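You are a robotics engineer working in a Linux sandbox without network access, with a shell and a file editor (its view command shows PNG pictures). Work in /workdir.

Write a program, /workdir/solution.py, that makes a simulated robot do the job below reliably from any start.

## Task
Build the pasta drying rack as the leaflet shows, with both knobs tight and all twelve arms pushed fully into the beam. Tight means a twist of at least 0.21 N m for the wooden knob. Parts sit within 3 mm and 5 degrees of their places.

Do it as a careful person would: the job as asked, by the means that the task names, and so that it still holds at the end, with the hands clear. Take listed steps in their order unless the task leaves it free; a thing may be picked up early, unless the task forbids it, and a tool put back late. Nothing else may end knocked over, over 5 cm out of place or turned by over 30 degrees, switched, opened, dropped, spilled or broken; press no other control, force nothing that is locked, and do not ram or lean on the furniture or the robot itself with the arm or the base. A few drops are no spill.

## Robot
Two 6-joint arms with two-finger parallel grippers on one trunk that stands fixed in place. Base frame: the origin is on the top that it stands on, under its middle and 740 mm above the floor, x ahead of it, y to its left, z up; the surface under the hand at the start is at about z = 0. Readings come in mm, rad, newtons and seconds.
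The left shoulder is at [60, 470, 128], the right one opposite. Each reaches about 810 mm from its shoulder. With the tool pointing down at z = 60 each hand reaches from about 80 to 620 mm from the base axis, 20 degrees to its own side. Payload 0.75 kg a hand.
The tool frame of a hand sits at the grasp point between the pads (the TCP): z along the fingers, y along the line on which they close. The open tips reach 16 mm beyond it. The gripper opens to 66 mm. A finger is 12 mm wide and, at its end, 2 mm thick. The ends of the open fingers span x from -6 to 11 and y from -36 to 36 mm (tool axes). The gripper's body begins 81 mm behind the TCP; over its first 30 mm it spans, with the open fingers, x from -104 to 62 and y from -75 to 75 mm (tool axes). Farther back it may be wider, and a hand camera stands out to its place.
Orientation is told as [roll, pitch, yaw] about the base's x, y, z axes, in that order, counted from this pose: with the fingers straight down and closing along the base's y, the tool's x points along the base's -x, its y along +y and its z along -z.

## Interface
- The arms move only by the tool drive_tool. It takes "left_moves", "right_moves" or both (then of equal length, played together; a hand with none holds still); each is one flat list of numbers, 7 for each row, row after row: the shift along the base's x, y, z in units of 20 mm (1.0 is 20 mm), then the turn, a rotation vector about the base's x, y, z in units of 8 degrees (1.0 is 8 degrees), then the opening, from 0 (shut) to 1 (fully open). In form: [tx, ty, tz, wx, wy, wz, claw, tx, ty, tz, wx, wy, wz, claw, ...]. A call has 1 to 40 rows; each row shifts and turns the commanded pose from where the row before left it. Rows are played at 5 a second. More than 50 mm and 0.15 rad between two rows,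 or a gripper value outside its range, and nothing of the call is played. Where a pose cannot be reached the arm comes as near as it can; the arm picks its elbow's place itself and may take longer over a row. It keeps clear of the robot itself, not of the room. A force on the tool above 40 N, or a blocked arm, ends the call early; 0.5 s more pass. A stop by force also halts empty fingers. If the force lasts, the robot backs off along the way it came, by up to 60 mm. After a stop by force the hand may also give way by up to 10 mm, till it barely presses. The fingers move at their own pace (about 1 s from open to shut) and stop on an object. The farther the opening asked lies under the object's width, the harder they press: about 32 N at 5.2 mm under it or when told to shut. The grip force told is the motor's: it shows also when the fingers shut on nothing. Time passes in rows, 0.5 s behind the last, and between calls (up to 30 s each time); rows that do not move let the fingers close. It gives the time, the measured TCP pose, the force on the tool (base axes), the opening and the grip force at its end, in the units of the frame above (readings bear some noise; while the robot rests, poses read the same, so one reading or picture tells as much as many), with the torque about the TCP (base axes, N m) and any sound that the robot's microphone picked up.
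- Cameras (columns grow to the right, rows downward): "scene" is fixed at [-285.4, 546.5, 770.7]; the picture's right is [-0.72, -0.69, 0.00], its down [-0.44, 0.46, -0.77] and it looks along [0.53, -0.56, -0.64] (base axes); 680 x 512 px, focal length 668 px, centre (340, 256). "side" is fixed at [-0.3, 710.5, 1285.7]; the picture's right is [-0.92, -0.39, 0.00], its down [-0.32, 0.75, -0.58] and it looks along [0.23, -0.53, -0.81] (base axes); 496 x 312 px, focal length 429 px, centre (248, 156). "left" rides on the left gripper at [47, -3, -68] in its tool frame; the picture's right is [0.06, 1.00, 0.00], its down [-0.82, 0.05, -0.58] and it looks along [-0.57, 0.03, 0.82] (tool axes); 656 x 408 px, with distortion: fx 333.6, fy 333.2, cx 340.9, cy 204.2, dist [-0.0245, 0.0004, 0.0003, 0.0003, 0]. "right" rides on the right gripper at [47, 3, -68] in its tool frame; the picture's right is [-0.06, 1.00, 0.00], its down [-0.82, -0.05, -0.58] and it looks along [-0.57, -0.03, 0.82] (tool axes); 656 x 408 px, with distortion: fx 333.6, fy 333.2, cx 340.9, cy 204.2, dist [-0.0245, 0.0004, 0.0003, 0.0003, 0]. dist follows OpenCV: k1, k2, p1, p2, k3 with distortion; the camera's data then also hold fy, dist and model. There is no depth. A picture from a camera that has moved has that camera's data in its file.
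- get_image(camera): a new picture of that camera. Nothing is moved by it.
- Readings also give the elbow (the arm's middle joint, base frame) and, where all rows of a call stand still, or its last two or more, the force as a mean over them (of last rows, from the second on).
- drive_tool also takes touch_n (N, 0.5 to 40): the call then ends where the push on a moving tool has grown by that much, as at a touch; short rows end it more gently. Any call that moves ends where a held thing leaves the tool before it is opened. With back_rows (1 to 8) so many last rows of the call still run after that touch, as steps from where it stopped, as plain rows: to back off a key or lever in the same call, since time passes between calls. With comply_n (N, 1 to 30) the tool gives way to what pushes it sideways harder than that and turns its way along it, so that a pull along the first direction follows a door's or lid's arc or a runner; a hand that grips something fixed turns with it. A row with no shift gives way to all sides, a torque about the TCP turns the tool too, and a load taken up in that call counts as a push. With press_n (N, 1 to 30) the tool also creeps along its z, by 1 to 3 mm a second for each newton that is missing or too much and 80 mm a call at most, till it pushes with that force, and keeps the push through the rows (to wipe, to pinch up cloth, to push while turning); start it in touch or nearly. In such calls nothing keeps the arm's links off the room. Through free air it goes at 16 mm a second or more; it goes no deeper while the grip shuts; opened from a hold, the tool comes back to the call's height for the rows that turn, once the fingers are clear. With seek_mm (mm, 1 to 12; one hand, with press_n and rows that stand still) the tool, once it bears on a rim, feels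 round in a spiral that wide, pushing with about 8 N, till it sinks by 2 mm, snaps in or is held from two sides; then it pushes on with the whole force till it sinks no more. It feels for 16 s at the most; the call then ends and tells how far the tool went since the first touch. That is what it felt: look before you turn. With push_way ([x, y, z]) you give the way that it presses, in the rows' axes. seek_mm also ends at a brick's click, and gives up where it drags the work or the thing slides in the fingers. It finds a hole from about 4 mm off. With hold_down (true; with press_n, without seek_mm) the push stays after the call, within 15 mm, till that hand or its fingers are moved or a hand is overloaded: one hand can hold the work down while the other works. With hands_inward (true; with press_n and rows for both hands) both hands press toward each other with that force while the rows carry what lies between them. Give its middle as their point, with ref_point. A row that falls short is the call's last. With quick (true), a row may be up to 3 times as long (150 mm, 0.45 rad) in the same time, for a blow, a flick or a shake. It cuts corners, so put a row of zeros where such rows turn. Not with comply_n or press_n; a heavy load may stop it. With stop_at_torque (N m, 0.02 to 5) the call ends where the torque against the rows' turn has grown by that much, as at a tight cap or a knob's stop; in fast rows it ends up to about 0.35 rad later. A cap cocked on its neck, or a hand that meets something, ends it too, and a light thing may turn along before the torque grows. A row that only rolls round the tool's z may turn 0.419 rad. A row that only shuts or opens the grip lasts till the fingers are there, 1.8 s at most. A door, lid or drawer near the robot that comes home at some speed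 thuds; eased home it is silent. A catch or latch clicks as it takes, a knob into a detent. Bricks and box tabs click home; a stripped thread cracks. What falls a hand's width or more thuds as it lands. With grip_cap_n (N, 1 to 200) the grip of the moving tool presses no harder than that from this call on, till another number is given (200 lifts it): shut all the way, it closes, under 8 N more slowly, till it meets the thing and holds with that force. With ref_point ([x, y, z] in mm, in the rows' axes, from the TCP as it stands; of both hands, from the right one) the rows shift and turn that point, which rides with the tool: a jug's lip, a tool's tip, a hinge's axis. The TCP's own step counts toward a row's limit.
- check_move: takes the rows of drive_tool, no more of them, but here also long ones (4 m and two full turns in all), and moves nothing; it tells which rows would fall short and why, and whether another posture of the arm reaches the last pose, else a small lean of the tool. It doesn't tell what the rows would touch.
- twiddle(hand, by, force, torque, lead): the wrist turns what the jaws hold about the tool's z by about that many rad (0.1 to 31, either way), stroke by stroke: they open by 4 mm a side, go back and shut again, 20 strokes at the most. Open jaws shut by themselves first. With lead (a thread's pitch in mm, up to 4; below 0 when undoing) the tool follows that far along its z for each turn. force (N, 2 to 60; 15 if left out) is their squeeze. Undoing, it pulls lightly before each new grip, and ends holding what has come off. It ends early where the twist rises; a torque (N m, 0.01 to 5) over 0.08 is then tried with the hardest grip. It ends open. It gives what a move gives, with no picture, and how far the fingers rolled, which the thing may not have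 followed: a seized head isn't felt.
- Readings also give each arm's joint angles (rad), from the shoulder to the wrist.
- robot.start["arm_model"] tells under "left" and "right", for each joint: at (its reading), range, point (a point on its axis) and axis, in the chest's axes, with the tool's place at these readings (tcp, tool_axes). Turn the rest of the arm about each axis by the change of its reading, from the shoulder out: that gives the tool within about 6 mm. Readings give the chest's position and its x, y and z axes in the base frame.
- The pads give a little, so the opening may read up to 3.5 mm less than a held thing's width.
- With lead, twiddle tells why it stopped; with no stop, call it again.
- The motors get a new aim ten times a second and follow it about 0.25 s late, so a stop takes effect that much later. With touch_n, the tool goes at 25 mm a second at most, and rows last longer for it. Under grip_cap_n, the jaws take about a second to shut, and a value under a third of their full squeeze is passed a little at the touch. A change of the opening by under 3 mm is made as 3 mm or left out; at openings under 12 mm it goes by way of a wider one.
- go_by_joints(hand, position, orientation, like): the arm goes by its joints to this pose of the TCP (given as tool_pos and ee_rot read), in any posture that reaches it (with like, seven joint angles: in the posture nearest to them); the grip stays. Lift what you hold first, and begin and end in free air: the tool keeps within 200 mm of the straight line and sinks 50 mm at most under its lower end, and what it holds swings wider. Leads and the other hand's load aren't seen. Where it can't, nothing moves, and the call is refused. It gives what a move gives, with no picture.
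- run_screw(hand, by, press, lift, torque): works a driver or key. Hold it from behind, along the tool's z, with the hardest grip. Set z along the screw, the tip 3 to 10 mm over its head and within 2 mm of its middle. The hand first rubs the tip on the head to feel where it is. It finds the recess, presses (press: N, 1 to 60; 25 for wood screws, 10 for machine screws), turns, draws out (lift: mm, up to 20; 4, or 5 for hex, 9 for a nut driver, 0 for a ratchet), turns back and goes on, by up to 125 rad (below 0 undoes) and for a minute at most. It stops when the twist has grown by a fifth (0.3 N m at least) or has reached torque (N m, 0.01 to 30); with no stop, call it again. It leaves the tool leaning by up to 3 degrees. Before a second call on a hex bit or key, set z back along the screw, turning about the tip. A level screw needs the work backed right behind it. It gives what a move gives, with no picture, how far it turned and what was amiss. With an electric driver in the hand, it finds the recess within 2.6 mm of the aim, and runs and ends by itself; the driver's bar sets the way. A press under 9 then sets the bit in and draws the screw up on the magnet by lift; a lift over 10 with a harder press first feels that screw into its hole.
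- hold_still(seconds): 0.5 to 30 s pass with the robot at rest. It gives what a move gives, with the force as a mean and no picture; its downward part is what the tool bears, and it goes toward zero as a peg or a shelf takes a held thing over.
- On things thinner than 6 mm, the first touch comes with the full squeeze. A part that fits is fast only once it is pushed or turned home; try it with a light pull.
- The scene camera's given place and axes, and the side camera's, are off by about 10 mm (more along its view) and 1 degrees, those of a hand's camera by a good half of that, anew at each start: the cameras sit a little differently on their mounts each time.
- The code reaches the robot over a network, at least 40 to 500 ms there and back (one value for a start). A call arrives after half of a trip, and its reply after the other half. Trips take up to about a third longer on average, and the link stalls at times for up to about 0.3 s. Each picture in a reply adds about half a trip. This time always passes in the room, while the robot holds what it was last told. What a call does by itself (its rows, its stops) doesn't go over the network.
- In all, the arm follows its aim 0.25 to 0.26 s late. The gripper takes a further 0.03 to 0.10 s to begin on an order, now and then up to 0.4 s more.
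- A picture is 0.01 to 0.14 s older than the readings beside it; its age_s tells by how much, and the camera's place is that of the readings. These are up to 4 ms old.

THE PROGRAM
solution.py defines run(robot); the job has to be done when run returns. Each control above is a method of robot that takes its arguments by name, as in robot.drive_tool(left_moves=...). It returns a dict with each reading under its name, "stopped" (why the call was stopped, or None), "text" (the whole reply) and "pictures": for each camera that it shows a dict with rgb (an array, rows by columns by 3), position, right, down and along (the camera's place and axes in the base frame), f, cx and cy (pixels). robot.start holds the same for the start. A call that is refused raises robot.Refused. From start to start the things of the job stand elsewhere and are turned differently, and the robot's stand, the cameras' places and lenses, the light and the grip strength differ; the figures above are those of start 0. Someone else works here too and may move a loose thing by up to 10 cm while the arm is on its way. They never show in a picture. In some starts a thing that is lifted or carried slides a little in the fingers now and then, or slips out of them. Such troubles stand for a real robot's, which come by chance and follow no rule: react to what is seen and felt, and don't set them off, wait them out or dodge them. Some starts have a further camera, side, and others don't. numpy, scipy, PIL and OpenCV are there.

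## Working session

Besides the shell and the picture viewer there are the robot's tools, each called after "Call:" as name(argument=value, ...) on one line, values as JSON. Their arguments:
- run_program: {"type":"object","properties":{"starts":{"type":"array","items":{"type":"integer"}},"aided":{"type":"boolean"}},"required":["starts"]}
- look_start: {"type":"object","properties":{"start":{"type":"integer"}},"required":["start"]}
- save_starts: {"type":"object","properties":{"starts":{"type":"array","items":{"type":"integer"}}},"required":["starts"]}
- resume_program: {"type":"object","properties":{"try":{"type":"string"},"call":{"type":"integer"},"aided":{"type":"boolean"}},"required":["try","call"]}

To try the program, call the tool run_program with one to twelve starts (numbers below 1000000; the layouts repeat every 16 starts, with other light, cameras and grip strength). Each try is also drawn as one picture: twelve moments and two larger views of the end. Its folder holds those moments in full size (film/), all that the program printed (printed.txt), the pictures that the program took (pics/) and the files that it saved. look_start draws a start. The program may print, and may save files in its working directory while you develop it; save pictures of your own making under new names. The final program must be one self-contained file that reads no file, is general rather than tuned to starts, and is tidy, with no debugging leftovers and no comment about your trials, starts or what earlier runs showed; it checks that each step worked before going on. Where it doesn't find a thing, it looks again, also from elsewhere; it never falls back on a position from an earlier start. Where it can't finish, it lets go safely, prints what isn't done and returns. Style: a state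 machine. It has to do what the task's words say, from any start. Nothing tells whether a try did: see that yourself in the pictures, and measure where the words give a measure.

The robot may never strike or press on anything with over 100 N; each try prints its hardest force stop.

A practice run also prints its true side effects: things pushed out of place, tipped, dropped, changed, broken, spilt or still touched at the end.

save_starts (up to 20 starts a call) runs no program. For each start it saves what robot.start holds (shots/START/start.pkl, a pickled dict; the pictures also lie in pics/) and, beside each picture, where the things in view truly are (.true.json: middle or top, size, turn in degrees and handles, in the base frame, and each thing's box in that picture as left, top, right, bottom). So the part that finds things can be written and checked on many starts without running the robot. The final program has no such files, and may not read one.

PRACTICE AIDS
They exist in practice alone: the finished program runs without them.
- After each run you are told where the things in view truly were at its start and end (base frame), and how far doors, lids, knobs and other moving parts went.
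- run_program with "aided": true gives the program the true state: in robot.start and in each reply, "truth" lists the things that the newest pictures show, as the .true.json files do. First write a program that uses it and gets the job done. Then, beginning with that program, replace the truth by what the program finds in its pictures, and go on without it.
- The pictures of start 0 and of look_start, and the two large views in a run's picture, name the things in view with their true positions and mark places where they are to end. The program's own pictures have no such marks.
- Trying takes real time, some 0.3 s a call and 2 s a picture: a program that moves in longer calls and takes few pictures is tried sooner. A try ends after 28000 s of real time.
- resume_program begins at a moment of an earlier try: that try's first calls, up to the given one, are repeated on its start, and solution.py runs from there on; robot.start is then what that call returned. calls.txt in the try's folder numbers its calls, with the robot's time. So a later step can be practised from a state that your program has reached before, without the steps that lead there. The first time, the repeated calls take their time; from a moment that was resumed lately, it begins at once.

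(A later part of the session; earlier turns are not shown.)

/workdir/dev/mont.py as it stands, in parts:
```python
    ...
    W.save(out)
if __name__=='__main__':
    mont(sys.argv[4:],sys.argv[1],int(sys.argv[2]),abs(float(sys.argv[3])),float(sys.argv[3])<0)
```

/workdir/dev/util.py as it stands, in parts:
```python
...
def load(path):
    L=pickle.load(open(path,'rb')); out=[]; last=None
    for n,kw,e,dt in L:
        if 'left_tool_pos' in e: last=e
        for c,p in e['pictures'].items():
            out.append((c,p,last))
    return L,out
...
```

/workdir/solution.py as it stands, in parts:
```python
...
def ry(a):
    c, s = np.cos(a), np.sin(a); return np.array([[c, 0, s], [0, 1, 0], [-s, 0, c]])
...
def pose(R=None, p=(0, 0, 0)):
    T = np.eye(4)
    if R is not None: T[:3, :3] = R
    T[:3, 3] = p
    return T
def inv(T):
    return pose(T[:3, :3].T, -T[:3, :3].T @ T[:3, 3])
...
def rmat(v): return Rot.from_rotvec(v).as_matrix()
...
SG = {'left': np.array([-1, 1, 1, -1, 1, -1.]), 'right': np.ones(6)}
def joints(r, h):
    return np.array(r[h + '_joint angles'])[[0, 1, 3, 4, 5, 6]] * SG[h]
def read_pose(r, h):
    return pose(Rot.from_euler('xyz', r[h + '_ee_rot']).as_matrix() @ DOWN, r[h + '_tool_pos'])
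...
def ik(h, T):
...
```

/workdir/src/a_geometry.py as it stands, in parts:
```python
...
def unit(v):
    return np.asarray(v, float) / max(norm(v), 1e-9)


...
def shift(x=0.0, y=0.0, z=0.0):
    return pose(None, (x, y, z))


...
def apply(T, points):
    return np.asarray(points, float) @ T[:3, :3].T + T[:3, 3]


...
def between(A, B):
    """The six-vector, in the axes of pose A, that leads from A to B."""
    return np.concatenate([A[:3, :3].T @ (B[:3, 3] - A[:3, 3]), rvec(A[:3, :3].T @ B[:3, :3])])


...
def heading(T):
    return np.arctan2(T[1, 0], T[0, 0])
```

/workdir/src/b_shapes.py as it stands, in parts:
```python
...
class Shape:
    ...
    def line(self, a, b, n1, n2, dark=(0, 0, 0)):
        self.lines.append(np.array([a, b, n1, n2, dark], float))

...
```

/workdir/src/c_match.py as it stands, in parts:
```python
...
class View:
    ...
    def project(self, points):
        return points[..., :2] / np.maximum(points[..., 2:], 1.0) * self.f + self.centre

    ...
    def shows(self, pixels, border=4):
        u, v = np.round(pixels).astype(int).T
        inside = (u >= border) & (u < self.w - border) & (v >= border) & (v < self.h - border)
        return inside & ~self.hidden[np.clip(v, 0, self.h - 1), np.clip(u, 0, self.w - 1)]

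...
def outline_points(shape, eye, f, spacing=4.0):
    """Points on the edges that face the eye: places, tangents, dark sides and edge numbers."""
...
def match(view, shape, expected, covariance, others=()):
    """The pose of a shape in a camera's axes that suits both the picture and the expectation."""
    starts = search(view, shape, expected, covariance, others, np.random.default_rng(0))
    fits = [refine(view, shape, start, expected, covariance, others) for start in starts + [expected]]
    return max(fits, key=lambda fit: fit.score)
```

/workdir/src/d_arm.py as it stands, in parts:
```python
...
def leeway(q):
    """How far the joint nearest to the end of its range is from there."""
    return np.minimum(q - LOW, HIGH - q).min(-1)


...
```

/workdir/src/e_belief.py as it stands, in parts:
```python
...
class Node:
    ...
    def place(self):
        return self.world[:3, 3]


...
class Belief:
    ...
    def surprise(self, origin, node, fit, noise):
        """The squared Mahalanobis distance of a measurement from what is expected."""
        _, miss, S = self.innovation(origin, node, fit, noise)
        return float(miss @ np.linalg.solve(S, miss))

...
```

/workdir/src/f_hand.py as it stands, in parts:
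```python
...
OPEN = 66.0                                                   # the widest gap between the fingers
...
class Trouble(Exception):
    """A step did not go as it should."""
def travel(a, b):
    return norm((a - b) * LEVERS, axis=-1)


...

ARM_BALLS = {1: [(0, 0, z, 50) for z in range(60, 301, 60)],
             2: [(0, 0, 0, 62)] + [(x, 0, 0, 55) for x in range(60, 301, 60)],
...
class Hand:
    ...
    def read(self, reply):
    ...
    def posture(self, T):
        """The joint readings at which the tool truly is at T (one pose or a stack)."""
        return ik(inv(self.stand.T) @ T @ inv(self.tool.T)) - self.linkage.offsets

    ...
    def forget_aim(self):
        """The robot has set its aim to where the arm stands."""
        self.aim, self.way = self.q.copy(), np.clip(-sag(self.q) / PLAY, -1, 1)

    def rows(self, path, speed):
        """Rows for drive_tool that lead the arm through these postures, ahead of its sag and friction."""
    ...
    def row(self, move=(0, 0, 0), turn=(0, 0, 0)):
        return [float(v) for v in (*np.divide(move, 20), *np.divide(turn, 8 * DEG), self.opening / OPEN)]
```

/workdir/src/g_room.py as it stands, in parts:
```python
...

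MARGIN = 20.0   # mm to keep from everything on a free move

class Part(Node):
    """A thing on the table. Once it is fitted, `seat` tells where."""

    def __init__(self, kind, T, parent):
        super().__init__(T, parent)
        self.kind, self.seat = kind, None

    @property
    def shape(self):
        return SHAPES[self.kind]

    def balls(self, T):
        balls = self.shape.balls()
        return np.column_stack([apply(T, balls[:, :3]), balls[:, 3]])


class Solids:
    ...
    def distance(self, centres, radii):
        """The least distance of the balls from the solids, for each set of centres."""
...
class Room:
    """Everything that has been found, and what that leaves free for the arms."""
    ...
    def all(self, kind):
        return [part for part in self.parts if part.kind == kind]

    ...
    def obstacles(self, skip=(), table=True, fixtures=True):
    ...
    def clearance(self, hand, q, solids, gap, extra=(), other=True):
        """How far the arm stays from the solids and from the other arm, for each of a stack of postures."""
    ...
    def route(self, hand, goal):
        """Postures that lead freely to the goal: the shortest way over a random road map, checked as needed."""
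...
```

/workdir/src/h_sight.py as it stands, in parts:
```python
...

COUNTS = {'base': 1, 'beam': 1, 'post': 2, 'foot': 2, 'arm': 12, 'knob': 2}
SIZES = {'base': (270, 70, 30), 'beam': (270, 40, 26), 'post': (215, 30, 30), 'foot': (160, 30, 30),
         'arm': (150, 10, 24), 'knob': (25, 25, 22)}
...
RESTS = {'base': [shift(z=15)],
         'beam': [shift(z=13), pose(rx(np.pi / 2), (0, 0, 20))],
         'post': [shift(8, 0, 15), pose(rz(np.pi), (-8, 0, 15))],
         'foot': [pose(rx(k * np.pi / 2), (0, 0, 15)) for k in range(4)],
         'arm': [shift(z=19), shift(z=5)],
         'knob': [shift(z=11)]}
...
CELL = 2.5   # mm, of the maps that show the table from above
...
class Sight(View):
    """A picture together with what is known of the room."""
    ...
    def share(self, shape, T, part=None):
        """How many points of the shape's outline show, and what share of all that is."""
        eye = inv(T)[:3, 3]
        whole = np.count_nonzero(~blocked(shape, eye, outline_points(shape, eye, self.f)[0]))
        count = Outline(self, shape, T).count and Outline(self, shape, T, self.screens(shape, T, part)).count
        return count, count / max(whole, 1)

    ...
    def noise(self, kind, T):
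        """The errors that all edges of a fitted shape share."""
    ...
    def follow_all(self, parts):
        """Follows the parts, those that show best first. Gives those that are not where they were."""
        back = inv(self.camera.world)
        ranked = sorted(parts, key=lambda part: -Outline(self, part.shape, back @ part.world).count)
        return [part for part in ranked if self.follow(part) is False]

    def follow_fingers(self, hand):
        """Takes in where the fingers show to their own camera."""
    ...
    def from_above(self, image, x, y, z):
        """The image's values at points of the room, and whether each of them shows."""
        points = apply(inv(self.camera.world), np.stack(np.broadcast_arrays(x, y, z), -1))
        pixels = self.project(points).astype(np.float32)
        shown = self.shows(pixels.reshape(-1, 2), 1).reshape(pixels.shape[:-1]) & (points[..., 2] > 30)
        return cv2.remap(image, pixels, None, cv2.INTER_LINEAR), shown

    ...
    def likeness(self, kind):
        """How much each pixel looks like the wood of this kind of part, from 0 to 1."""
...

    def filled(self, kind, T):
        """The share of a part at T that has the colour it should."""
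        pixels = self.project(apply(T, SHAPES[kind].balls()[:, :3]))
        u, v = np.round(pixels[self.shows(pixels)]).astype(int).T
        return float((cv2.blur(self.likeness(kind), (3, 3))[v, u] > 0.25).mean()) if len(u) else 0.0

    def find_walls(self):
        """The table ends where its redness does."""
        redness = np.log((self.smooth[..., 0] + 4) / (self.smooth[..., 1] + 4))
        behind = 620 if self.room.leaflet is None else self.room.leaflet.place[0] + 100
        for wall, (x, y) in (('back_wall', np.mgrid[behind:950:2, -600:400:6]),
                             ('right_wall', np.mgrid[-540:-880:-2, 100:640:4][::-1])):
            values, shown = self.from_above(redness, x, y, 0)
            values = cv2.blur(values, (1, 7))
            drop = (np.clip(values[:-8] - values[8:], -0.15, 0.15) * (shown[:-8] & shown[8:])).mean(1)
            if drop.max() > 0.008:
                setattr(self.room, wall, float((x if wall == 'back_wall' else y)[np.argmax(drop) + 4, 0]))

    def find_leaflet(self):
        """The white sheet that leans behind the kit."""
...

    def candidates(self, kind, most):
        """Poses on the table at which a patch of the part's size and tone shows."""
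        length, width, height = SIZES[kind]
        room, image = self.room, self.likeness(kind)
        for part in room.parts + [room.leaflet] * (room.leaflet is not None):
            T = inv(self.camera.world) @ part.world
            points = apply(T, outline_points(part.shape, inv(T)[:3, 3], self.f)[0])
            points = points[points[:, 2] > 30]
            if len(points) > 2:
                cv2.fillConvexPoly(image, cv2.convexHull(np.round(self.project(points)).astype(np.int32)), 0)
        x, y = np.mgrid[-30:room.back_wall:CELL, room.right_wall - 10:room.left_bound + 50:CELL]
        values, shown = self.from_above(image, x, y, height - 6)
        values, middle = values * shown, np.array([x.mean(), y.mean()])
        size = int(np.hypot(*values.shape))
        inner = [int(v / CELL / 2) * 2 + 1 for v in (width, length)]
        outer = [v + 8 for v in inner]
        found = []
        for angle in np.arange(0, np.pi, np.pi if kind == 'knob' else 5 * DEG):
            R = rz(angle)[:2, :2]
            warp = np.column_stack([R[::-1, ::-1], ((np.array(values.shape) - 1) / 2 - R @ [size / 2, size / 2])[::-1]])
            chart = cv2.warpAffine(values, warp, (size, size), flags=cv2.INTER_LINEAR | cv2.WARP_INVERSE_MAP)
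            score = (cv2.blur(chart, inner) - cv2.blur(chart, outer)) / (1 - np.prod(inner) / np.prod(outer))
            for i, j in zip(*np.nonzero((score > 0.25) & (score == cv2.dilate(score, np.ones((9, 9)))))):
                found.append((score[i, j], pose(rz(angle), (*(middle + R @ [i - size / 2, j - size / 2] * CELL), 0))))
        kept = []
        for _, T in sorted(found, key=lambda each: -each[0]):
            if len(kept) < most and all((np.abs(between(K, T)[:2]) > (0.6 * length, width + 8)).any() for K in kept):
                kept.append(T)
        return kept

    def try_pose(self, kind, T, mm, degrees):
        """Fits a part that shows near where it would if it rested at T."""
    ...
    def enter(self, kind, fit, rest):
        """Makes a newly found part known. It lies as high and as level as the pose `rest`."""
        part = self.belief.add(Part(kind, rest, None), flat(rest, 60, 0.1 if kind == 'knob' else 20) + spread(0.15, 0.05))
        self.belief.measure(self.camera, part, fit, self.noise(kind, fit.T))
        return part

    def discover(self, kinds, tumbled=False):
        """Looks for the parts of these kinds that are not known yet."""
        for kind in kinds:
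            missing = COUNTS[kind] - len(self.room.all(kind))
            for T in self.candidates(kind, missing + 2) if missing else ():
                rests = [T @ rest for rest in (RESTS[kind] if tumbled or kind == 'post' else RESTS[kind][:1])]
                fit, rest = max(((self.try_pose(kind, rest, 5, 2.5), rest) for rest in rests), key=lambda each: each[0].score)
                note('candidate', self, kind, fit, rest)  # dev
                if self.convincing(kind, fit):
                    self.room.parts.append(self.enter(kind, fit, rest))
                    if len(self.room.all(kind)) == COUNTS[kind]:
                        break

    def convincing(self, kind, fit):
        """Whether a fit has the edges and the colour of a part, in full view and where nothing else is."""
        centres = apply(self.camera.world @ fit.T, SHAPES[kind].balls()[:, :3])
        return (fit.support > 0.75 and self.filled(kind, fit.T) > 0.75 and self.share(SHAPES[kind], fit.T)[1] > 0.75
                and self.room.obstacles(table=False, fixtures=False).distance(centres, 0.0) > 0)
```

View /workdir/tmp/m.png

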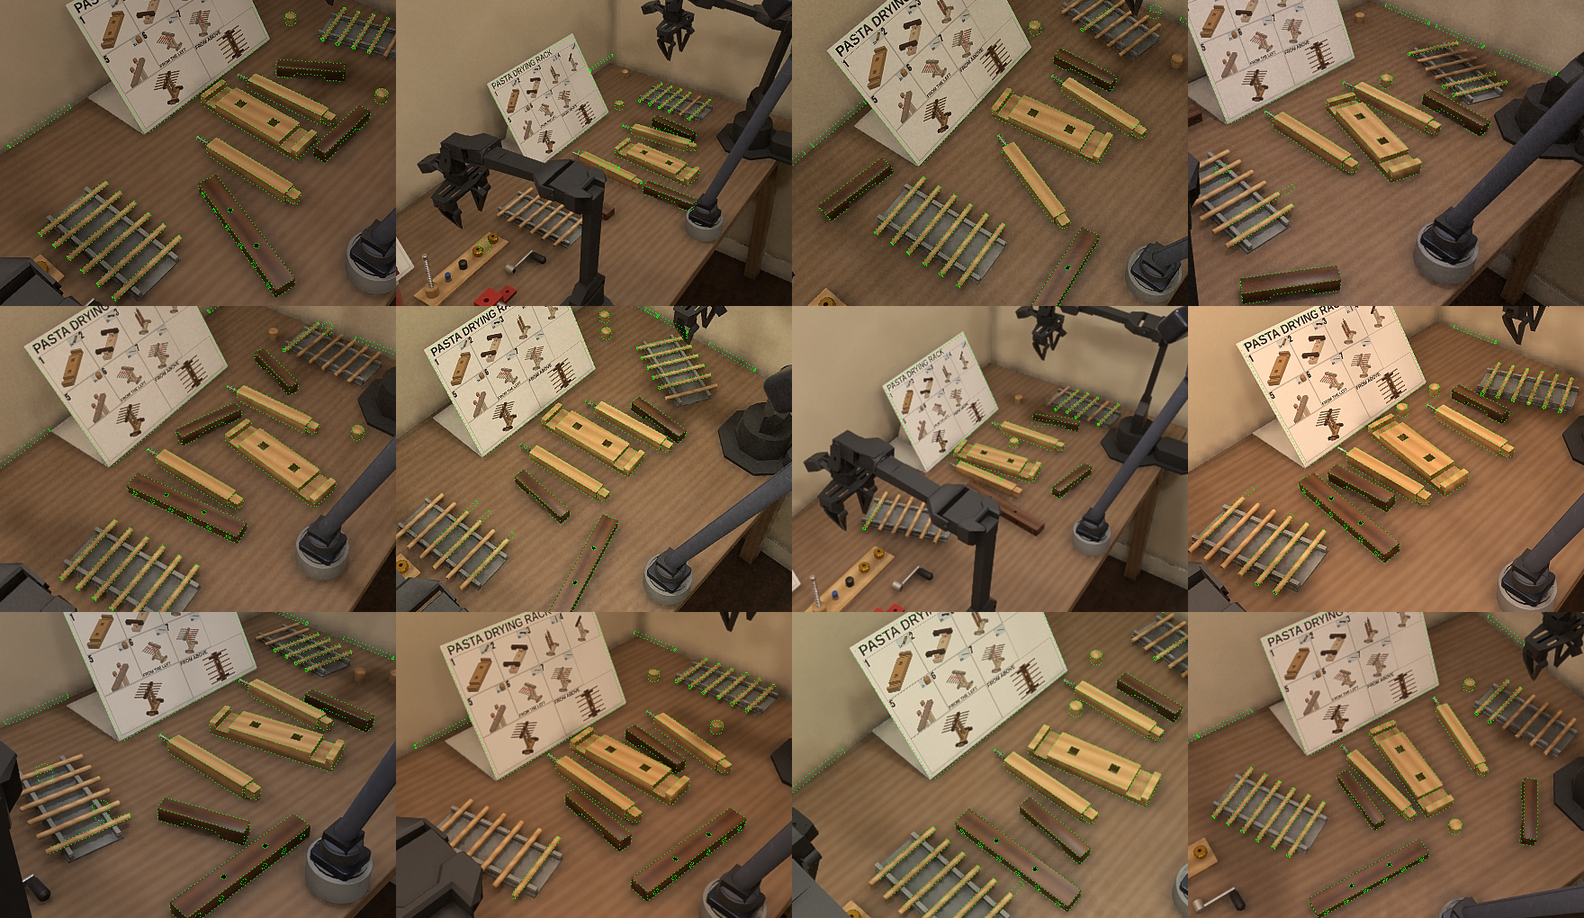

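```bash
cd /workdir; python3 - <<'E'
p='src/h_sight.py'; s=open(p).read()
a=s.index("    def filled"); b=s.index("    def find_walls")
s=s[:a]+'''    def silhouette(self, shape, T):
        mask = np.zeros((self.h, self.w), np.uint8)
        points = apply(T, outline_points(shape, inv(T)[:3, 3], self.f)[0])
        points = points[points[:, 2] > 30]
        if len(points) > 2:
            cv2.fillConvexPoly(mask, cv2.convexHull(np.round(self.project(points)).astype(np.int32)), 1)
        return mask

    def unexplained(self, kind):
        """The likeness of all that is not a known thing."""
        image, back = self.likeness(kind), inv(self.camera.world)
        for part in self.room.parts + [self.room.leaflet] * (self.room.leaflet is not None):
            image[cv2.dilate(self.silhouette(part.shape, back @ part.world), np.ones((3, 3))) > 0] = 0
        return image

    def filled(self, kind, T, image):
        """The share of a part at T that has the colour it should."""
        pixels = self.project(apply(T, SHAPES[kind].balls()[:, :3]))
        u, v = np.round(pixels[self.shows(pixels)]).astype(int).T
        return float((cv2.blur(image, (3, 3))[v, u] > 0.25).mean()) if len(u) else 0.0

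    def spill(self, kind, T, image):
        """The share of what lies round a part at T that has the part's colour too."""
        inside = self.silhouette(SHAPES[kind], T)
        ring = (cv2.dilate(inside, np.ones((11, 11))) > cv2.dilate(inside, np.ones((7, 7)))) & ~self.hidden
        return float((cv2.blur(image, (3, 3))[ring] > 0.55 * np.median(image[inside > 0])).mean())

'''+s[b:]
a=s.index("    def candidates"); b=s.index("        x, y = np.mgrid[-30")
s=s[:a]+'''    def candidates(self, kind, image, most):
        """Poses on the table at which a patch of the part's size and tone shows."""
        room, (length, width, height) = self.room, SIZES[kind]
'''+s[b:]
s=s.replace("""        values, shown = self.from_above(image, x, y, height - 6)
""","""        values, shown = self.from_above(image, x, y, height - 6)
""")
s=s.replace("np.mgrid[-30:room.back_wall:CELL, room.right_wall - 10:room.left_bound + 50:CELL]","np.mgrid[-40:room.back_wall + 20:CELL, room.right_wall - 30:room.left_bound + 60:CELL]")
s=s.replace("""            for i, j in zip(*np.nonzero((score""","""            body, aside = cv2.blur(chart, inner), inner[0] + 2
            score = np.minimum(score, 1.5 * (body - np.maximum(np.roll(body, aside, 1), np.roll(body, -aside, 1))))
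            for i, j in zip(*np.nonzero((score""")
a=s.index("    def discover")
s=s[:a]+'''    def discover(self, kinds, tumbled=False):
        """Looks for the parts of these kinds that are not known yet."""
        for kind in filter(self.room.missing, kinds):
            image = self.unexplained(kind)
            for T in self.candidates(kind, image, self.room.missing(kind) + 3):
                rests = [T @ rest for rest in (RESTS[kind] if tumbled or kind == 'post' else RESTS[kind][:1])]
                fit, rest = max(((self.try_pose(kind, rest, 5, 2.5), rest) for rest in rests), key=lambda each: each[0].score)
                note('candidate', self, kind, fit, rest, image)  # dev
                if self.convincing(kind, fit, image):
                    self.room.parts.append(self.enter(kind, fit, rest))
                    if not self.room.missing(kind):
                        break

    def convincing(self, kind, fit, image):
        """Whether a fit has the edges and the colour of a part, in full view and where nothing else is."""
        centres = apply(self.camera.world @ fit.T, SHAPES[kind].balls()[:, :3])
        return (fit.support > 0.8 and self.filled(kind, fit.T, image) > 0.8 and self.share(SHAPES[kind], fit.T)[1] > 0.85
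                and self.spill(kind, fit.T, image) < (0.1 if kind == 'knob' else 0.25)
                and self.room.obstacles(table=False, fixtures=False).distance(centres, 0.0) > 0)
'''
s=s.replace("COUNTS = {'base': 1, 'beam': 1, 'post': 2, 'foot': 2, 'arm': 12, 'knob': 2}\n","")
open(p,'w').write(s)
p='src/g_room.py'; s=open(p).read()
s=s.replace("MARGIN = 20.0","COUNTS = {'base': 1, 'beam': 1, 'post': 2, 'foot': 2, 'arm': 12, 'knob': 2}\nMARGIN = 20.0")
s=s.replace("""    @property
    def base(""","""    def missing(self, kind):
        return COUNTS[kind] - len(self.all(kind))

    @property
    def base(""")
open(p,'w').write(s)
E
cat > src/i_motion.py <<'E'
from h_sight import *  # dev


# ---------------------------------------------------------------- moving and looking

BEST_RAY = unit([0, -0.2, 1])   # where in its picture a hand camera sees past the fingers best


def frame(z, y):
    """The orientation with this z axis and a y axis near the given one."""
    z = unit(z)
    x = unit(np.cross(y, z))
    return np.array([x, np.cross(z, x), z]).T


class Body:
    """The robot's controls, kept in step with what is known of the room."""

    def __init__(self, robot):
        self.robot, self.room = robot, Room(robot.start)
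        self.belief = self.room.belief

    def call(self, control, **arguments):
        try:
            reply = getattr(self.robot, control)(**arguments)
        except self.robot.Refused as refusal:
            raise Trouble(f'{control} was refused: {refusal}')
        for hand in self.room.hands:
            hand.read(reply)
        return reply

    def drive(self, hand, rows, **options):
        for first in range(0, len(rows), 40):
            reply = self.call('drive_tool', **{f'{hand.name}_moves': sum(rows[first:first + 40], [])}, **options)
            if reply['stopped']:
                hand.forget_aim()
                break
        return reply

    def move(self, hand, path, speed=1.0):
        stopped = self.drive(hand, hand.rows(path, speed))['stopped']
        if stopped:
            raise Trouble(f'the {hand.name} arm was stopped: {stopped}')

    def go(self, hand, goal):
        """Takes the arm to a posture, round all obstacles."""
        self.move(hand, self.room.route(hand, goal))

    def glide(self, hand, T, speed=0.4):
        """Takes the tool straight to a pose."""
        path = hand.line(hand.tool.world, T)
        if np.abs(np.diff(np.vstack([hand.q, path]), axis=0)).max() > 1:
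            raise Trouble(f'the {hand.name} wrist cannot follow')
        self.move(hand, path[1:], speed)

    def settle(self, hand, T, tolerance=1.0, point=(0, 0, 0), tries=5):
        """Corrects the tool's pose till a point that rides with it is within the tolerance. Gives what is left."""
        for left in range(tries, -1, -1):
            miss = between(hand.tool.world @ shift(*point), T @ shift(*point))
            error = max(norm(miss[:3]), 60 * norm(miss[3:]))
            note('settle', hand, miss, T)  # dev
            if error < tolerance or not left:
                return error
            self.move(hand, [hand.posture(T)], 0.3)

    def grip(self, hand, opening):
        hand.opening = opening
        return self.drive(hand, [hand.row()])

    def photograph(self, name):
        return Sight(self.room, name, self.robot.get_image(camera=name)['pictures'][name])

    def vantage(self, hand, point, distance, way=-EZ, unlike=None):
        """A free posture from which the hand's camera sees the point, looking about along `way`."""
        rng = np.random.default_rng(1)
        ways = np.array([unit(way + rng.normal(0, scatter, 3)) for scatter in np.linspace(0, 0.6, 400)])
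        mount = inv(hand.camera.T @ pose(frame(BEST_RAY, EY)))
        q = hand.posture(np.array([pose(frame(d, rng.normal(size=3)), point - distance * d) for d in ways]) @ mount)
        cost = travel(q, hand.q) / 1000 + 1.5 * norm(ways - way, axis=1) ** 2
        if unlike is not None:
            cost += np.maximum(0, 1.2 - np.abs(q - unlike)[:, 5])
        solids, fixtures = self.room.obstacles([hand.load]), self.room.fixtures()
        rays = point - np.linspace(40, distance, 30)[:, None] * ways[:, None]
        extra = () if hand.load is None else hand.load.balls(hand.load.T)
        good = ((leeway(q) > 0.05) & (fixtures.distance(rays, 10.0) > 0)
                & (self.room.clearance(hand, q, solids, OPEN, extra) > MARGIN + 10))
        return q[good][np.argmin(cost[good])] if good.any() else None
E
cat > dev/harness.py <<'E'

# ================= dev harness
import pickle, time, sys, io, base64, zlib, traceback, types, os
np.set_printoptions(precision=2, suppress=True, linewidth=200)
class Dev:
    out = None; n = 0; log = []; view = None; im = None; truth = []; save_pics = True
def say(*a):
    if Dev.out is None: Dev.out = open('notes.txt', 'w')
    print(Dev.n, *a, file=Dev.out, flush=True)
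def flush_picture():
    if Dev.im is not None and Dev.save_pics:
        cv2.imwrite('v%04d_%s.jpg' % (Dev.at, Dev.view.name), Dev.im[..., ::-1], [cv2.IMWRITE_JPEG_QUALITY, 92])
    Dev.im = None
def paint(v, fit, good=(0, 255, 0)):
    if Dev.view is not v or Dev.im is None:
        flush_picture(); Dev.view = v; Dev.at = Dev.n
        Dev.im = cv2.resize((255 * (v.rgb / 255.) ** .75).astype(np.uint8), None, fx=1.5, fy=1.5, interpolation=cv2.INTER_CUBIC)
    if fit.count:
        for (u, w), h in zip(v.project(apply(fit.T, fit.outline.points)), fit.hit):
            cv2.circle(Dev.im, (int(round((u + .5) * 1.5 - .5)), int(round((w + .5) * 1.5 - .5))), 1, good if h > .3 else (255, 0, 0), -1)
def six(xi): return '[%.1f %.1f %.1f | %.1f %.1f %.1f]' % (*xi[:3], *(np.asarray(xi[3:]) / DEG))
def note(what, *a):
    if what == 'follow':
        v, part, fit, T, steady, wider = a
        paint(v, fit, (0, 255, 0) if steady else (255, 160, 0))
        say('  follow', v.name, part.kind, part.index.start // 6, 'n%d s%.2f' % (fit.count, fit.support), 'ok' if steady else 'NO', 'WIDER' * bool(wider), six(between(T, fit.T)),
            'chi %.0f' % v.belief.surprise(v.camera, part, fit, v.noise(part.kind, T)) if fit.count else '')
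    elif what == 'fingers':
        v, hand, fit, T = a; paint(v, fit, (0, 200, 255))
        say('  fingers', hand.name, 'n%d s%.2f' % (fit.count, fit.support), six(between(T, fit.T)))
    elif what == 'candidate':
        v, kind, fit, rest, image = a; ok = fit.count and v.convincing(kind, fit, image)
        if ok: paint(v, fit, (255, 255, 255))
        if fit.support > .7: say('  candidate', v.name, kind, rest[:3, 3].round(), 's%.2f fill %.2f spill %.2f share %.2f' % (fit.support, v.filled(kind, fit.T, image), v.spill(kind, fit.T, image), v.share(SHAPES[kind], fit.T)[1]), 'FOUND' * bool(ok))
    elif what == 'settle':
        hand, miss, T = a; say('  settle', hand.name, six(np.r_[T[:3, :3] @ miss[:3], T[:3, :3] @ miss[3:]]))
    elif what == 'checkpoint': checkpoint(*a)
    else: say(what, *a)
class Pick(pickle.Pickler):
    def persistent_id(s, o):
        if isinstance(o, Rec): return 'robot'
        if isinstance(o, (type, types.FunctionType)) and globals().get(o.__name__) is o and o.__module__ == Dev.__module__: return o.__name__
def checkpoint(job, tag=''):
    b = io.BytesIO(); Pick(b, 1).dump(job)
    open('c%04d.pkl' % Dev.n, 'wb').write(zlib.compress(b.getvalue()))
def restore(blob, robot):
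    class Un(pickle.Unpickler):
        def persistent_load(s, k): return robot if k == 'robot' else globals()[k]
    return Un(io.BytesIO(zlib.decompress(blob))).load()
class Rec:
    def __init__(s, robot):
        s.robot = robot; s.start = robot.start; s.Refused = robot.Refused; s.add('start', {}, robot.start)
    def add(s, n, kw, r):
        e = {k: v for k, v in r.items() if k != 'pictures'}
        e['pictures'] = {c: dict(p, rgb=None) for c, p in r.get('pictures', {}).items()}
        Dev.log.append((Dev.n, n, kw, e))
        if r.get('truth'): Dev.truth = r['truth']
    def __getattr__(s, n):
        def f(**kw):
            Dev.n += 1
            r = getattr(s.robot, n)(**kw); s.add(n, kw, r)
            if n == 'get_image': say('picture', kw['camera']); return r
            hs = [h for h in ('left', 'right') if h + '_moves' in kw or kw.get('hand') == h]
            extra = [l for l in r['text'].split('\n') if not l.startswith(('left_', 'right_', 'clock', 'chest', 'truth'))]
            say(n, {k: (len(v) // 7 if 'moves' in k else np.round(v, 2).tolist() if isinstance(v, (list, float)) else v) for k, v in kw.items()}, 't%.1f' % r['clock'],
                *['p%s F%s M%s gap%.1f' % (r[h + '_tool_pos'], r[h + '_ft_force'], r[h + '_torque'], r[h + '_finger_gap']) for h in hs], ' / '.join(extra)[:600])
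            return r
        return f
def run(robot):
    Dev.n = RESUME_AT
    robot = Rec(robot); t = time.time()
    try:
        main(robot, restore(base64.b85decode(RESUME), robot) if RESUME else None)
    except Exception:
        say(traceback.format_exc()); print(traceback.format_exc()[-700:])
    finally:
        flush_picture(); pickle.dump(Dev.log, open('log.pkl', 'wb'))
        print('calls', Dev.n, 'real %.0f s, cpu %.0f s' % (time.time() - t, time.process_time()))
E
cat > dev/build.py <<'E'
"""build.py final | build.py MAIN.py [checkpoint]"""
import sys, glob, re, base64
def source(dev):
    text = '\n\n'.join(open(f).read() for f in sorted(glob.glob('/workdir/src/[a-z]_*.py')))
    lines = [l for l in text.split('\n') if not (l.endswith('# dev') and (not dev or l.startswith('from ')))]
    imports = sorted({l for l in lines if re.match(r'(import|from) ', l)}, key=lambda l: (l.startswith('from'), l))
    body = re.sub(r'\n{4,}', '\n\n\n', '\n'.join(l for l in lines if l not in imports)).strip('\n')
    return open('/workdir/src/head.txt').read() + '\n'.join(imports) + '\n\n\n' + body + '\n'
if __name__ == '__main__':
    if sys.argv[1] == 'final': text = source(False)
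    else:
        text = source(True) + open('/workdir/dev/harness.py').read() + open(sys.argv[1]).read()
        if len(sys.argv) > 2:
            text += '\nRESUME_AT = %d\nRESUME = %r\n' % (int(re.findall(r'c(\d+)\.pkl', sys.argv[2])[0]), base64.b85encode(open(sys.argv[2], 'rb').read()))
        else: text += '\nRESUME_AT = 0\nRESUME = None\n'
    compile(text, 'solution.py', 'exec')
    open('/workdir/solution.py', 'w').write(text); print(len(text.split('\n')), 'lines')
E
echo '"""Builds the pasta drying rack."""' > src/head.txt
cat > dev/e4.py <<'E'
def survey(b):
    room = b.room; L, R = room.hands; st = b.robot.start
    v = Sight(room, 'scene', st['pictures']['scene'])
    v.find_leaflet(); v.discover(['base', 'beam', 'post', 'foot']); v.find_walls()
    for h in room.hands:
        Sight(room, h.name, st['pictures'][h.name]).follow_fingers(h)
    def look(h, p, d, **k):
        q = b.vantage(h, np.array(p, float), d, **k)
        if q is None: say('no vantage', p); return
        b.go(h, q); v = b.photograph(h.name); v.follow_fingers(h); v.follow_all(room.parts); v.discover(COUNTS)
        say('state', h.name, h.linkage.offsets / DEG, [len(room.all(k)) for k in COUNTS])
    R.opening = L.opening = 30
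    look(R, room.base.place, 300); R.opening = OPEN; look(R, room.base.place, 260, unlike=R.q)
    for p in ((170, -250, 0), (330, -530, 0), (560, -480, 0)): look(R, p, 350)
    b.go(R, R.posture(pose(ry(np.pi), (300, -430, 260))))
    look(L, (330, -20, 0), 330); L.opening = OPEN; look(L, (330, 40, 0), 300, unlike=L.q)
    for p in ((380, 220, 0), (600, 220, 0), (130, 130, 0)): look(L, p, 350)
    v.find_walls(); say('walls', room.back_wall, room.right_wall, room.leaflet.place)
    return look
def main(robot, b):
    b = Body(robot); room = b.room; L, R = room.hands
    look = survey(b)
    b.go(L, L.posture(pose(ry(np.pi), (250, 330, 260))))
    b.photograph('scene').follow_all(room.parts)
    for p in room.parts: say(p.kind, p.place, heading(p.world) / DEG)
    checkpoint(b)
    k = min(room.all('knob'), key=lambda p: p.place[0])
    look(R, k.place, 130, way=unit([1, 0, -1])); look(R, k.place, 130, way=unit([0, 1, -.7]))
    a = sorted([p for p in room.all('arm') if p.place[1] < 0], key=lambda p: p.place[0])[2]
    look(R, a.place, 140, way=unit([1, -.5, -1]))
    b.go(R, R.posture(pose(ry(np.pi), (300, -200, 200))))
    for w in ([0, -1, -.1], [.8, -1, 0]):
        look(L, R.tool.place + [0, 0, 100], 300, way=unit(w))
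E
python3 dev/build.py dev/e4.py
```

```text
1397 lines
```

Call:
run_program(starts=[14,5], aided=true)

```text
start 14: the program ran to its end; ended at 0 s after 0 calls; force stops 0; side effects: none; picture: runs/005_start14/film.png
truly, at the start (base frame, mm): rack base middle [316.0, -107.0, 15.0], turned 100.0 degrees; cross foot middle [282.0, 63.0, 15.0], turned -5.0 degrees; rack post middle [367.0, -6.0, 15.0], turned -91.0 degrees; cross foot middle [331.0, -337.0, 15.0], turned -3.0 degrees; rack post middle [379.0, -258.0, 15.0], turned -90.0 degrees; rack beam middle [301.0, 151.0, 13.0], turned 90.0 degrees; drying arm middle [262.0, 286.0, 19.0], turned -92.0 degrees; drying arm middle [302.0, 284.0, 19.0], turned -92.0 degrees; drying arm middle [342.0, 283.0, 19.0], turned -92.0 degrees; drying arm middle [382.0, 281.0, 19.0], turned -92.0 degrees; drying arm middle [422.0, 279.0, 19.0], turned -92.0 degrees; drying arm middle [462.0, 278.0, 19.0], turned -92.0 degrees; drying arm middle [253.0, -504.0, 19.0], turned -100.0 degrees; drying arm middle [292.0, -511.0, 19.0], turned -100.0 degrees; drying arm middle [332.0, -518.0, 19.0], turned -100.0 degrees; drying arm middle [371.0, -524.0, 19.0], turned -100.0 degrees
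truly, at the end (base frame, mm): rack base middle [316.0, -107.0, 15.0], turned 100.0 degrees; cross foot middle [282.0, 63.0, 15.0], turned -5.0 degrees; rack post middle [367.0, -6.0, 15.0], turned -91.0 degrees; cross foot middle [331.0, -337.0, 15.0], turned -3.0 degrees; rack post middle [379.0, -258.0, 15.0], turned -90.0 degrees; rack beam middle [301.0, 151.0, 13.0], turned 90.0 degrees; drying arm middle [262.0, 286.0, 19.0], turned -92.0 degrees; drying arm middle [302.0, 284.0, 19.0], turned -92.0 degrees; drying arm middle [342.0, 283.0, 19.0], turned -92.0 degrees; drying arm middle [382.0, 281.0, 19.0], turned -92.0 degrees; drying arm middle [422.0, 279.0, 19.0], turned -92.0 degrees; drying arm middle [462.0, 278.0, 19.0], turned -92.0 degrees; drying arm middle [253.0, -504.0, 19.0], turned -100.0 degrees; drying arm middle [292.0, -511.0, 19.0], turned -100.0 degrees; drying arm middle [332.0, -518.0, 19.0], turned -100.0 degrees; drying arm middle [371.0, -524.0, 19.0], turned -100.0 degrees
File "solution.py", line 1355, in run
    main(robot, restore(base64.b85decode(RESUME), robot) if RESUME else None)
    ~~~~^^^^^^^^^^^^^^^^^^^^^^^^^^^^^^^^^^^^^^^^^^^^^^^^^^^^^^^^^^^^^^^^^^^^^
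  File "solution.py", line 1382, in main
    look = survey(b)
  File "solution.py", line 1375, in survey
    b.go(R, R.posture(pose(ry(np.pi), (300, -430, 260))))
    ~~~~^^^^^^^^^^^^^^^^^^^^^^^^^^^^^^^^^^^^^^^^^^^^^^^^^
  File "solution.py", line 1242, in go
    self.move(hand, self.room.route(hand, goal))
                    ~~~~~~~~~~~~~~~^^^^^^^^^^^^
  File "solution.py", line 936, in route
    raise Trouble(f'no free way for the {hand.name} arm')
<run_path>.Trouble: no free way for the right arm

calls 0 real 3 s, cpu 3 s

start 5: the program ran to its end; ended at 0 s after 0 calls; force stops 0; side effects: none; picture: runs/005_start5/film.png
truly, at the start (base frame, mm): rack base middle [253.0, -182.0, 15.0], turned 87.0 degrees; cross foot middle [137.0, -57.0, 15.0], turned -178.0 degrees; rack post middle [366.0, -66.0, 15.0], turned -95.0 degrees; cross foot middle [296.0, -375.0, 15.0], turned 173.0 degrees; rack post middle [315.0, -305.0, 15.0], turned -85.0 degrees; rack beam middle [371.0, 89.0, 13.0], turned -96.0 degrees; drying arm middle [287.0, 218.0, 19.0], turned -91.0 degrees; drying arm middle [327.0, 218.0, 19.0], turned -91.0 degrees; drying arm middle [367.0, 217.0, 19.0], turned -91.0 degrees; drying arm middle [407.0, 216.0, 19.0], turned -91.0 degrees; drying arm middle [447.0, 215.0, 19.0], turned -91.0 degrees; drying arm middle [487.0, 214.0, 19.0], turned -91.0 degrees; drying arm middle [274.0, -533.0, 19.0], turned -91.0 degrees; drying arm middle [314.0, -534.0, 19.0], turned -91.0 degrees; drying arm middle [354.0, -535.0, 19.0], turned -91.0 degrees; drying arm middle [394.0, -536.0, 19.0], turned -91.0 degrees
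truly, at the end (base frame, mm): rack base middle [253.0, -182.0, 15.0], turned 87.0 degrees; cross foot middle [137.0, -57.0, 15.0], turned -178.0 degrees; rack post middle [366.0, -66.0, 15.0], turned -95.0 degrees; cross foot middle [296.0, -375.0, 15.0], turned 173.0 degrees; rack post middle [315.0, -305.0, 15.0], turned -85.0 degrees; rack beam middle [371.0, 89.0, 13.0], turned -96.0 degrees; drying arm middle [287.0, 218.0, 19.0], turned -91.0 degrees; drying arm middle [327.0, 218.0, 19.0], turned -91.0 degrees; drying arm middle [367.0, 217.0, 19.0], turned -91.0 degrees; drying arm middle [407.0, 216.0, 19.0], turned -91.0 degrees; drying arm middle [447.0, 215.0, 19.0], turned -91.0 degrees; drying arm middle [487.0, 214.0, 19.0], turned -91.0 degrees; drying arm middle [274.0, -533.0, 19.0], turned -91.0 degrees; drying arm middle [314.0, -534.0, 19.0], turned -91.0 degrees; drying arm middle [354.0, -535.0, 19.0], turned -91.0 degrees; drying arm middle [394.0, -536.0, 19.0], turned -91.0 degrees
File "solution.py", line 1355, in run
    main(robot, restore(base64.b85decode(RESUME), robot) if RESUME else None)
    ~~~~^^^^^^^^^^^^^^^^^^^^^^^^^^^^^^^^^^^^^^^^^^^^^^^^^^^^^^^^^^^^^^^^^^^^^
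  File "solution.py", line 1382, in main
    look = survey(b)
  File "solution.py", line 1375, in survey
    b.go(R, R.posture(pose(ry(np.pi), (300, -430, 260))))
    ~~~~^^^^^^^^^^^^^^^^^^^^^^^^^^^^^^^^^^^^^^^^^^^^^^^^^
  File "solution.py", line 1242, in go
    self.move(hand, self.room.route(hand, goal))
                    ~~~~~~~~~~~~~~~^^^^^^^^^^^^
  File "solution.py", line 936, in route
    raise Trouble(f'no free way for the {hand.name} arm')
<run_path>.Trouble: no free way for the right arm

calls 0 real 3 s, cpu 3 s
```

```bash
cd /workdir; sed -i 's/ARM_BALLS = {1: \[(0, 0, z, 50) for z in range(60, 301, 60)\]/ARM_BALLS = {1: [(0, 0, z, 50) for z in range(135, 301, 55)]/' src/f_hand.py
cat > dev/dry.py <<'E'
"""Runs solution.py against a kinematic stand-in (start pictures only) to catch plain bugs."""
import sys, os, pickle, runpy, numpy as np, kin
from scipy.spatial.transform import Rotation as Rot
class Dry:
    class Refused(Exception): pass
    def __init__(s, st):
        s.start = st; s.T = {h: kin.read_pose(st, h) for h in kin.SH}; s.gap = {h: st[h + '_finger_gap'] for h in kin.SH}; s.t = 0
    def reply(s):
        r = dict(s.start, stopped=None, text='', pictures={}, clock=s.t)
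        for h, T in s.T.items():
            q = kin.ik(h, T)[0] * kin.SG[h]
            r.update({h + '_tool_pos': T[:3, 3].round(1).tolist(), h + '_ee_rot': Rot.from_matrix(T[:3, :3] @ kin.DOWN).as_euler('xyz'), h + '_joint angles': np.insert(q, 2, 0), h + '_finger_gap': s.gap[h]})
        return r
    def drive_tool(s, **kw):
        for h in kin.SH:
            rows = np.reshape(kw.get(h + '_moves', []), (-1, 7)); assert len(rows) <= 40
            for r in rows:
                assert np.linalg.norm(r[:3]) <= 2.5 and np.linalg.norm(r[3:6]) * np.radians(8) <= .15, r
                s.T[h] = kin.pose(kin.rmat(r[3:6] * np.radians(8)) @ s.T[h][:3, :3], s.T[h][:3, 3] + 20 * r[:3]); s.gap[h] = 66 * r[6]; s.t += .2
        s.t += .6
        return s.reply()
    def get_image(s, camera): return {'pictures': {camera: s.start['pictures'][camera]}}
    def __getattr__(s, n): return lambda **kw: s.reply()
os.makedirs('/workdir/tmp/dry', exist_ok=True); os.chdir('/workdir/tmp/dry'); os.system('rm -f *')
g = {'__name__': 'sol'}; exec(compile(open('/workdir/solution.py').read(), '/workdir/solution.py', 'exec'), g)
st = pickle.load(open(f'/workdir/shots/{sys.argv[1]}/start.pkl', 'rb'))
if len(sys.argv) > 2:
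    st.update({k: v for k, v in [e for n, c, kw, e in pickle.load(open(f'/workdir/runs/{sys.argv[2]}/log.pkl', 'rb')) if n <= g['RESUME_AT'] and 'clock' in e][-1].items() if k != 'pictures'})
g['Sight'].follow = lambda *a, **k: True
g['run'](Dry(st))
E
python3 dev/build.py dev/e4.py; cd dev; python3 dry.py 14; grep -v -e follow -e candid ../tmp/dry/notes.txt | cut -c1-150 | head -30
```

```text
1397 lines
calls 32 real 13 s, cpu 19 s
0   fingers left n168 s1.00 [1.7 -6.5 0.3 | 0.4 -0.4 0.0]
0   fingers right n170 s1.00 [5.7 2.1 -8.4 | -0.4 -0.5 0.2]
1 drive_tool {'right_moves': 11} t2.8 p[294.4, -162.1, 231.0] F[-0.2, -0.6, -0.5] M[0.02, 0.05, 0.0] gap30.0 
2 picture right
2   fingers right n203 s0.18 [1.1 -0.2 -0.4 | 0.1 0.0 -0.0]
2 state right [ 0.  0.  0.  0. -0. -0.] [1, 1, 2, 2, 0, 0]
3 drive_tool {'right_moves': 10} t5.4 p[309.5, -116.7, 208.5] F[-0.2, -0.6, -0.5] M[0.02, 0.05, 0.0] gap66.0 
4 picture right
4   fingers right n170 s1.00 [0.0 0.0 -0.0 | -0.1 -0.1 0.0]
4 state right [ 0. -0.  0.  0. -0. -0.] [1, 1, 2, 2, 0, 0]
5 drive_tool {'right_moves': 11} t8.2 p[200.9, -227.7, 281.5] F[-0.2, -0.6, -0.5] M[0.02, 0.05, 0.0] gap66.0 
6 picture right
6   fingers right n170 s1.00 [0.0 0.0 -0.0 | -0.0 -0.0 0.0]
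6 state right [ 0.03 -0.18 -0.15 -0.59 -3.06 -1.94] [1, 1, 2, 2, 2, 0]
7 drive_tool {'right_moves': 17} t12.2 p[308.6, -478.1, 274.6] F[-0.2, -0.6, -0.5] M[0.02, 0.05, 0.0] gap66.0 
8 picture right
8   fingers right n170 s1.00 [0.0 0.0 -0.0 | -0.0 -0.0 0.0]
8 state right [ 0.06  0.23  0.22 -1.38 -1.08 -3.73] [1, 1, 2, 2, 3, 1]
9 drive_tool {'right_moves': 12} t15.2 p[502.3, -441.7, 277.9] F[-0.2, -0.6, -0.5] M[0.02, 0.05, 0.0] gap66.0 
10 picture right
10   fingers right n170 s1.00 [0.0 0.0 -0.0 | -0.0 -0.0 0.0]
10 state right [ 0.04  0.12  0.18 -1.24 -1.13 -4.05] [1, 1, 2, 2, 6, 2]
11 drive_tool {'right_moves': 19} t19.6 p[291.3, -426.7, 263.9] F[-0.2, -0.6, -0.5] M[0.02, 0.05, 0.0] gap66.0 
12 drive_tool {'left_moves': 12} t22.6 p[346.9, 37.8, 246.6] F[-0.4, 0.1, 0.2] M[-0.02, 0.03, 0.01] gap30.0 
13 picture left
13   fingers left n179 s0.18 [0.5 0.5 0.3 | 0.1 -0.1 -0.1]
13 state left [-0.    0.03  0.04 -0.25  0.49 -0.53] [1, 1, 2, 2, 7, 2]
14 drive_tool {'left_moves': 10} t25.2 p[333.2, 7.9, 222.7] F[-0.4, 0.1, 0.2] M[-0.02, 0.03, 0.01] gap66.0 
15 picture left
15   fingers left n168 s1.00 [0.0 -0.0 0.0 | 0.0 -0.1 -0.0]
```

```bash
cd /workdir; ls runs; python3 dev/build.py dev/e4.py
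```

```text
002_start0
003_start1
003_start12
003_start3
003_start6
004_start10
005_start14
005_start5
1397 lines
```

Call:
run_program(starts=[14,5], aided=true)

```text
start 14: the program ran to its end; ended at 74 s after 34 calls; force stops 0; side effects: none; picture: runs/006_start14/film.png
truly, at the start (base frame, mm): rack base middle [316.0, -107.0, 15.0], turned 100.0 degrees; cross foot middle [282.0, 63.0, 15.0], turned -5.0 degrees; rack post middle [367.0, -6.0, 15.0], turned -91.0 degrees; cross foot middle [331.0, -337.0, 15.0], turned -3.0 degrees; rack post middle [379.0, -258.0, 15.0], turned -90.0 degrees; rack beam middle [301.0, 151.0, 13.0], turned 90.0 degrees; drying arm middle [262.0, 286.0, 19.0], turned -92.0 degrees; drying arm middle [302.0, 284.0, 19.0], turned -92.0 degrees; drying arm middle [342.0, 283.0, 19.0], turned -92.0 degrees; drying arm middle [382.0, 281.0, 19.0], turned -92.0 degrees; drying arm middle [422.0, 279.0, 19.0], turned -92.0 degrees; drying arm middle [462.0, 278.0, 19.0], turned -92.0 degrees; drying arm middle [253.0, -504.0, 19.0], turned -100.0 degrees; drying arm middle [292.0, -511.0, 19.0], turned -100.0 degrees; drying arm middle [332.0, -518.0, 19.0], turned -100.0 degrees; drying arm middle [371.0, -524.0, 19.0], turned -100.0 degrees
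truly, at the end (base frame, mm): rack base middle [316.0, -107.0, 15.0], turned 100.0 degrees; cross foot middle [282.0, 63.0, 15.0], turned -5.0 degrees; rack post middle [367.0, -6.0, 15.0], turned -91.0 degrees; cross foot middle [331.0, -337.0, 15.0], turned -3.0 degrees; rack post middle [379.0, -258.0, 15.0], turned -90.0 degrees; rack beam middle [301.0, 151.0, 13.0], turned 90.0 degrees; drying arm middle [262.0, 286.0, 19.0], turned -92.0 degrees; drying arm middle [302.0, 284.0, 19.0], turned -92.0 degrees; drying arm middle [342.0, 283.0, 19.0], turned -92.0 degrees; drying arm middle [382.0, 281.0, 19.0], turned -92.0 degrees; drying arm middle [422.0, 279.0, 19.0], turned -92.0 degrees; drying arm middle [462.0, 278.0, 19.0], turned -92.0 degrees; drying arm middle [253.0, -504.0, 19.0], turned -100.0 degrees; drying arm middle [292.0, -511.0, 19.0], turned -100.0 degrees; drying arm middle [332.0, -518.0, 19.0], turned -100.0 degrees; drying arm middle [371.0, -524.0, 19.0], turned -100.0 degrees
calls 34 real 79 s, cpu 15 s

start 5: the program ran to its end; ended at 74 s after 34 calls; force stops 0; side effects: none; picture: runs/006_start5/film.png
truly, at the start (base frame, mm): rack base middle [253.0, -182.0, 15.0], turned 87.0 degrees; cross foot middle [137.0, -57.0, 15.0], turned -178.0 degrees; rack post middle [366.0, -66.0, 15.0], turned -95.0 degrees; cross foot middle [296.0, -375.0, 15.0], turned 173.0 degrees; rack post middle [315.0, -305.0, 15.0], turned -85.0 degrees; rack beam middle [371.0, 89.0, 13.0], turned -96.0 degrees; drying arm middle [287.0, 218.0, 19.0], turned -91.0 degrees; drying arm middle [327.0, 218.0, 19.0], turned -91.0 degrees; drying arm middle [367.0, 217.0, 19.0], turned -91.0 degrees; drying arm middle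 [407.0, 216.0, 19.0], turned -91.0 degrees; drying arm middle [447.0, 215.0, 19.0], turned -91.0 degrees; drying arm middle [487.0, 214.0, 19.0], turned -91.0 degrees; drying arm middle [274.0, -533.0, 19.0], turned -91.0 degrees; drying arm middle [314.0, -534.0, 19.0], turned -91.0 degrees; drying arm middle [354.0, -535.0, 19.0], turned -91.0 degrees; drying arm middle [394.0, -536.0, 19.0], turned -91.0 degrees
truly, at the end (base frame, mm): rack base middle [253.0, -182.0, 15.0], turned 87.0 degrees; cross foot middle [137.0, -57.0, 15.0], turned -178.0 degrees; rack post middle [366.0, -66.0, 15.0], turned -95.0 degrees; cross foot middle [296.0, -375.0, 15.0], turned 173.0 degrees; rack post middle [315.0, -305.0, 15.0], turned -85.0 degrees; rack beam middle [371.0, 89.0, 13.0], turned -96.0 degrees; drying arm middle [287.0, 218.0, 19.0], turned -91.0 degrees; drying arm middle [327.0, 218.0, 19.0], turned -91.0 degrees; drying arm middle [367.0, 217.0, 19.0], turned -91.0 degrees; drying arm middle [407.0, 216.0, 19.0], turned -91.0 degrees; drying arm middle [447.0, 215.0, 19.0], turned -91.0 degrees; drying arm middle [487.0, 214.0, 19.0], turned -91.0 degrees; drying arm middle [274.0, -533.0, 19.0], turned -91.0 degrees; drying arm middle [314.0, -534.0, 19.0], turned -91.0 degrees; drying arm middle [354.0, -535.0, 19.0], turned -91.0 degrees; drying arm middle [394.0, -536.0, 19.0], turned -91.0 degrees
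calls 34 real 82 s, cpu 17 s
```

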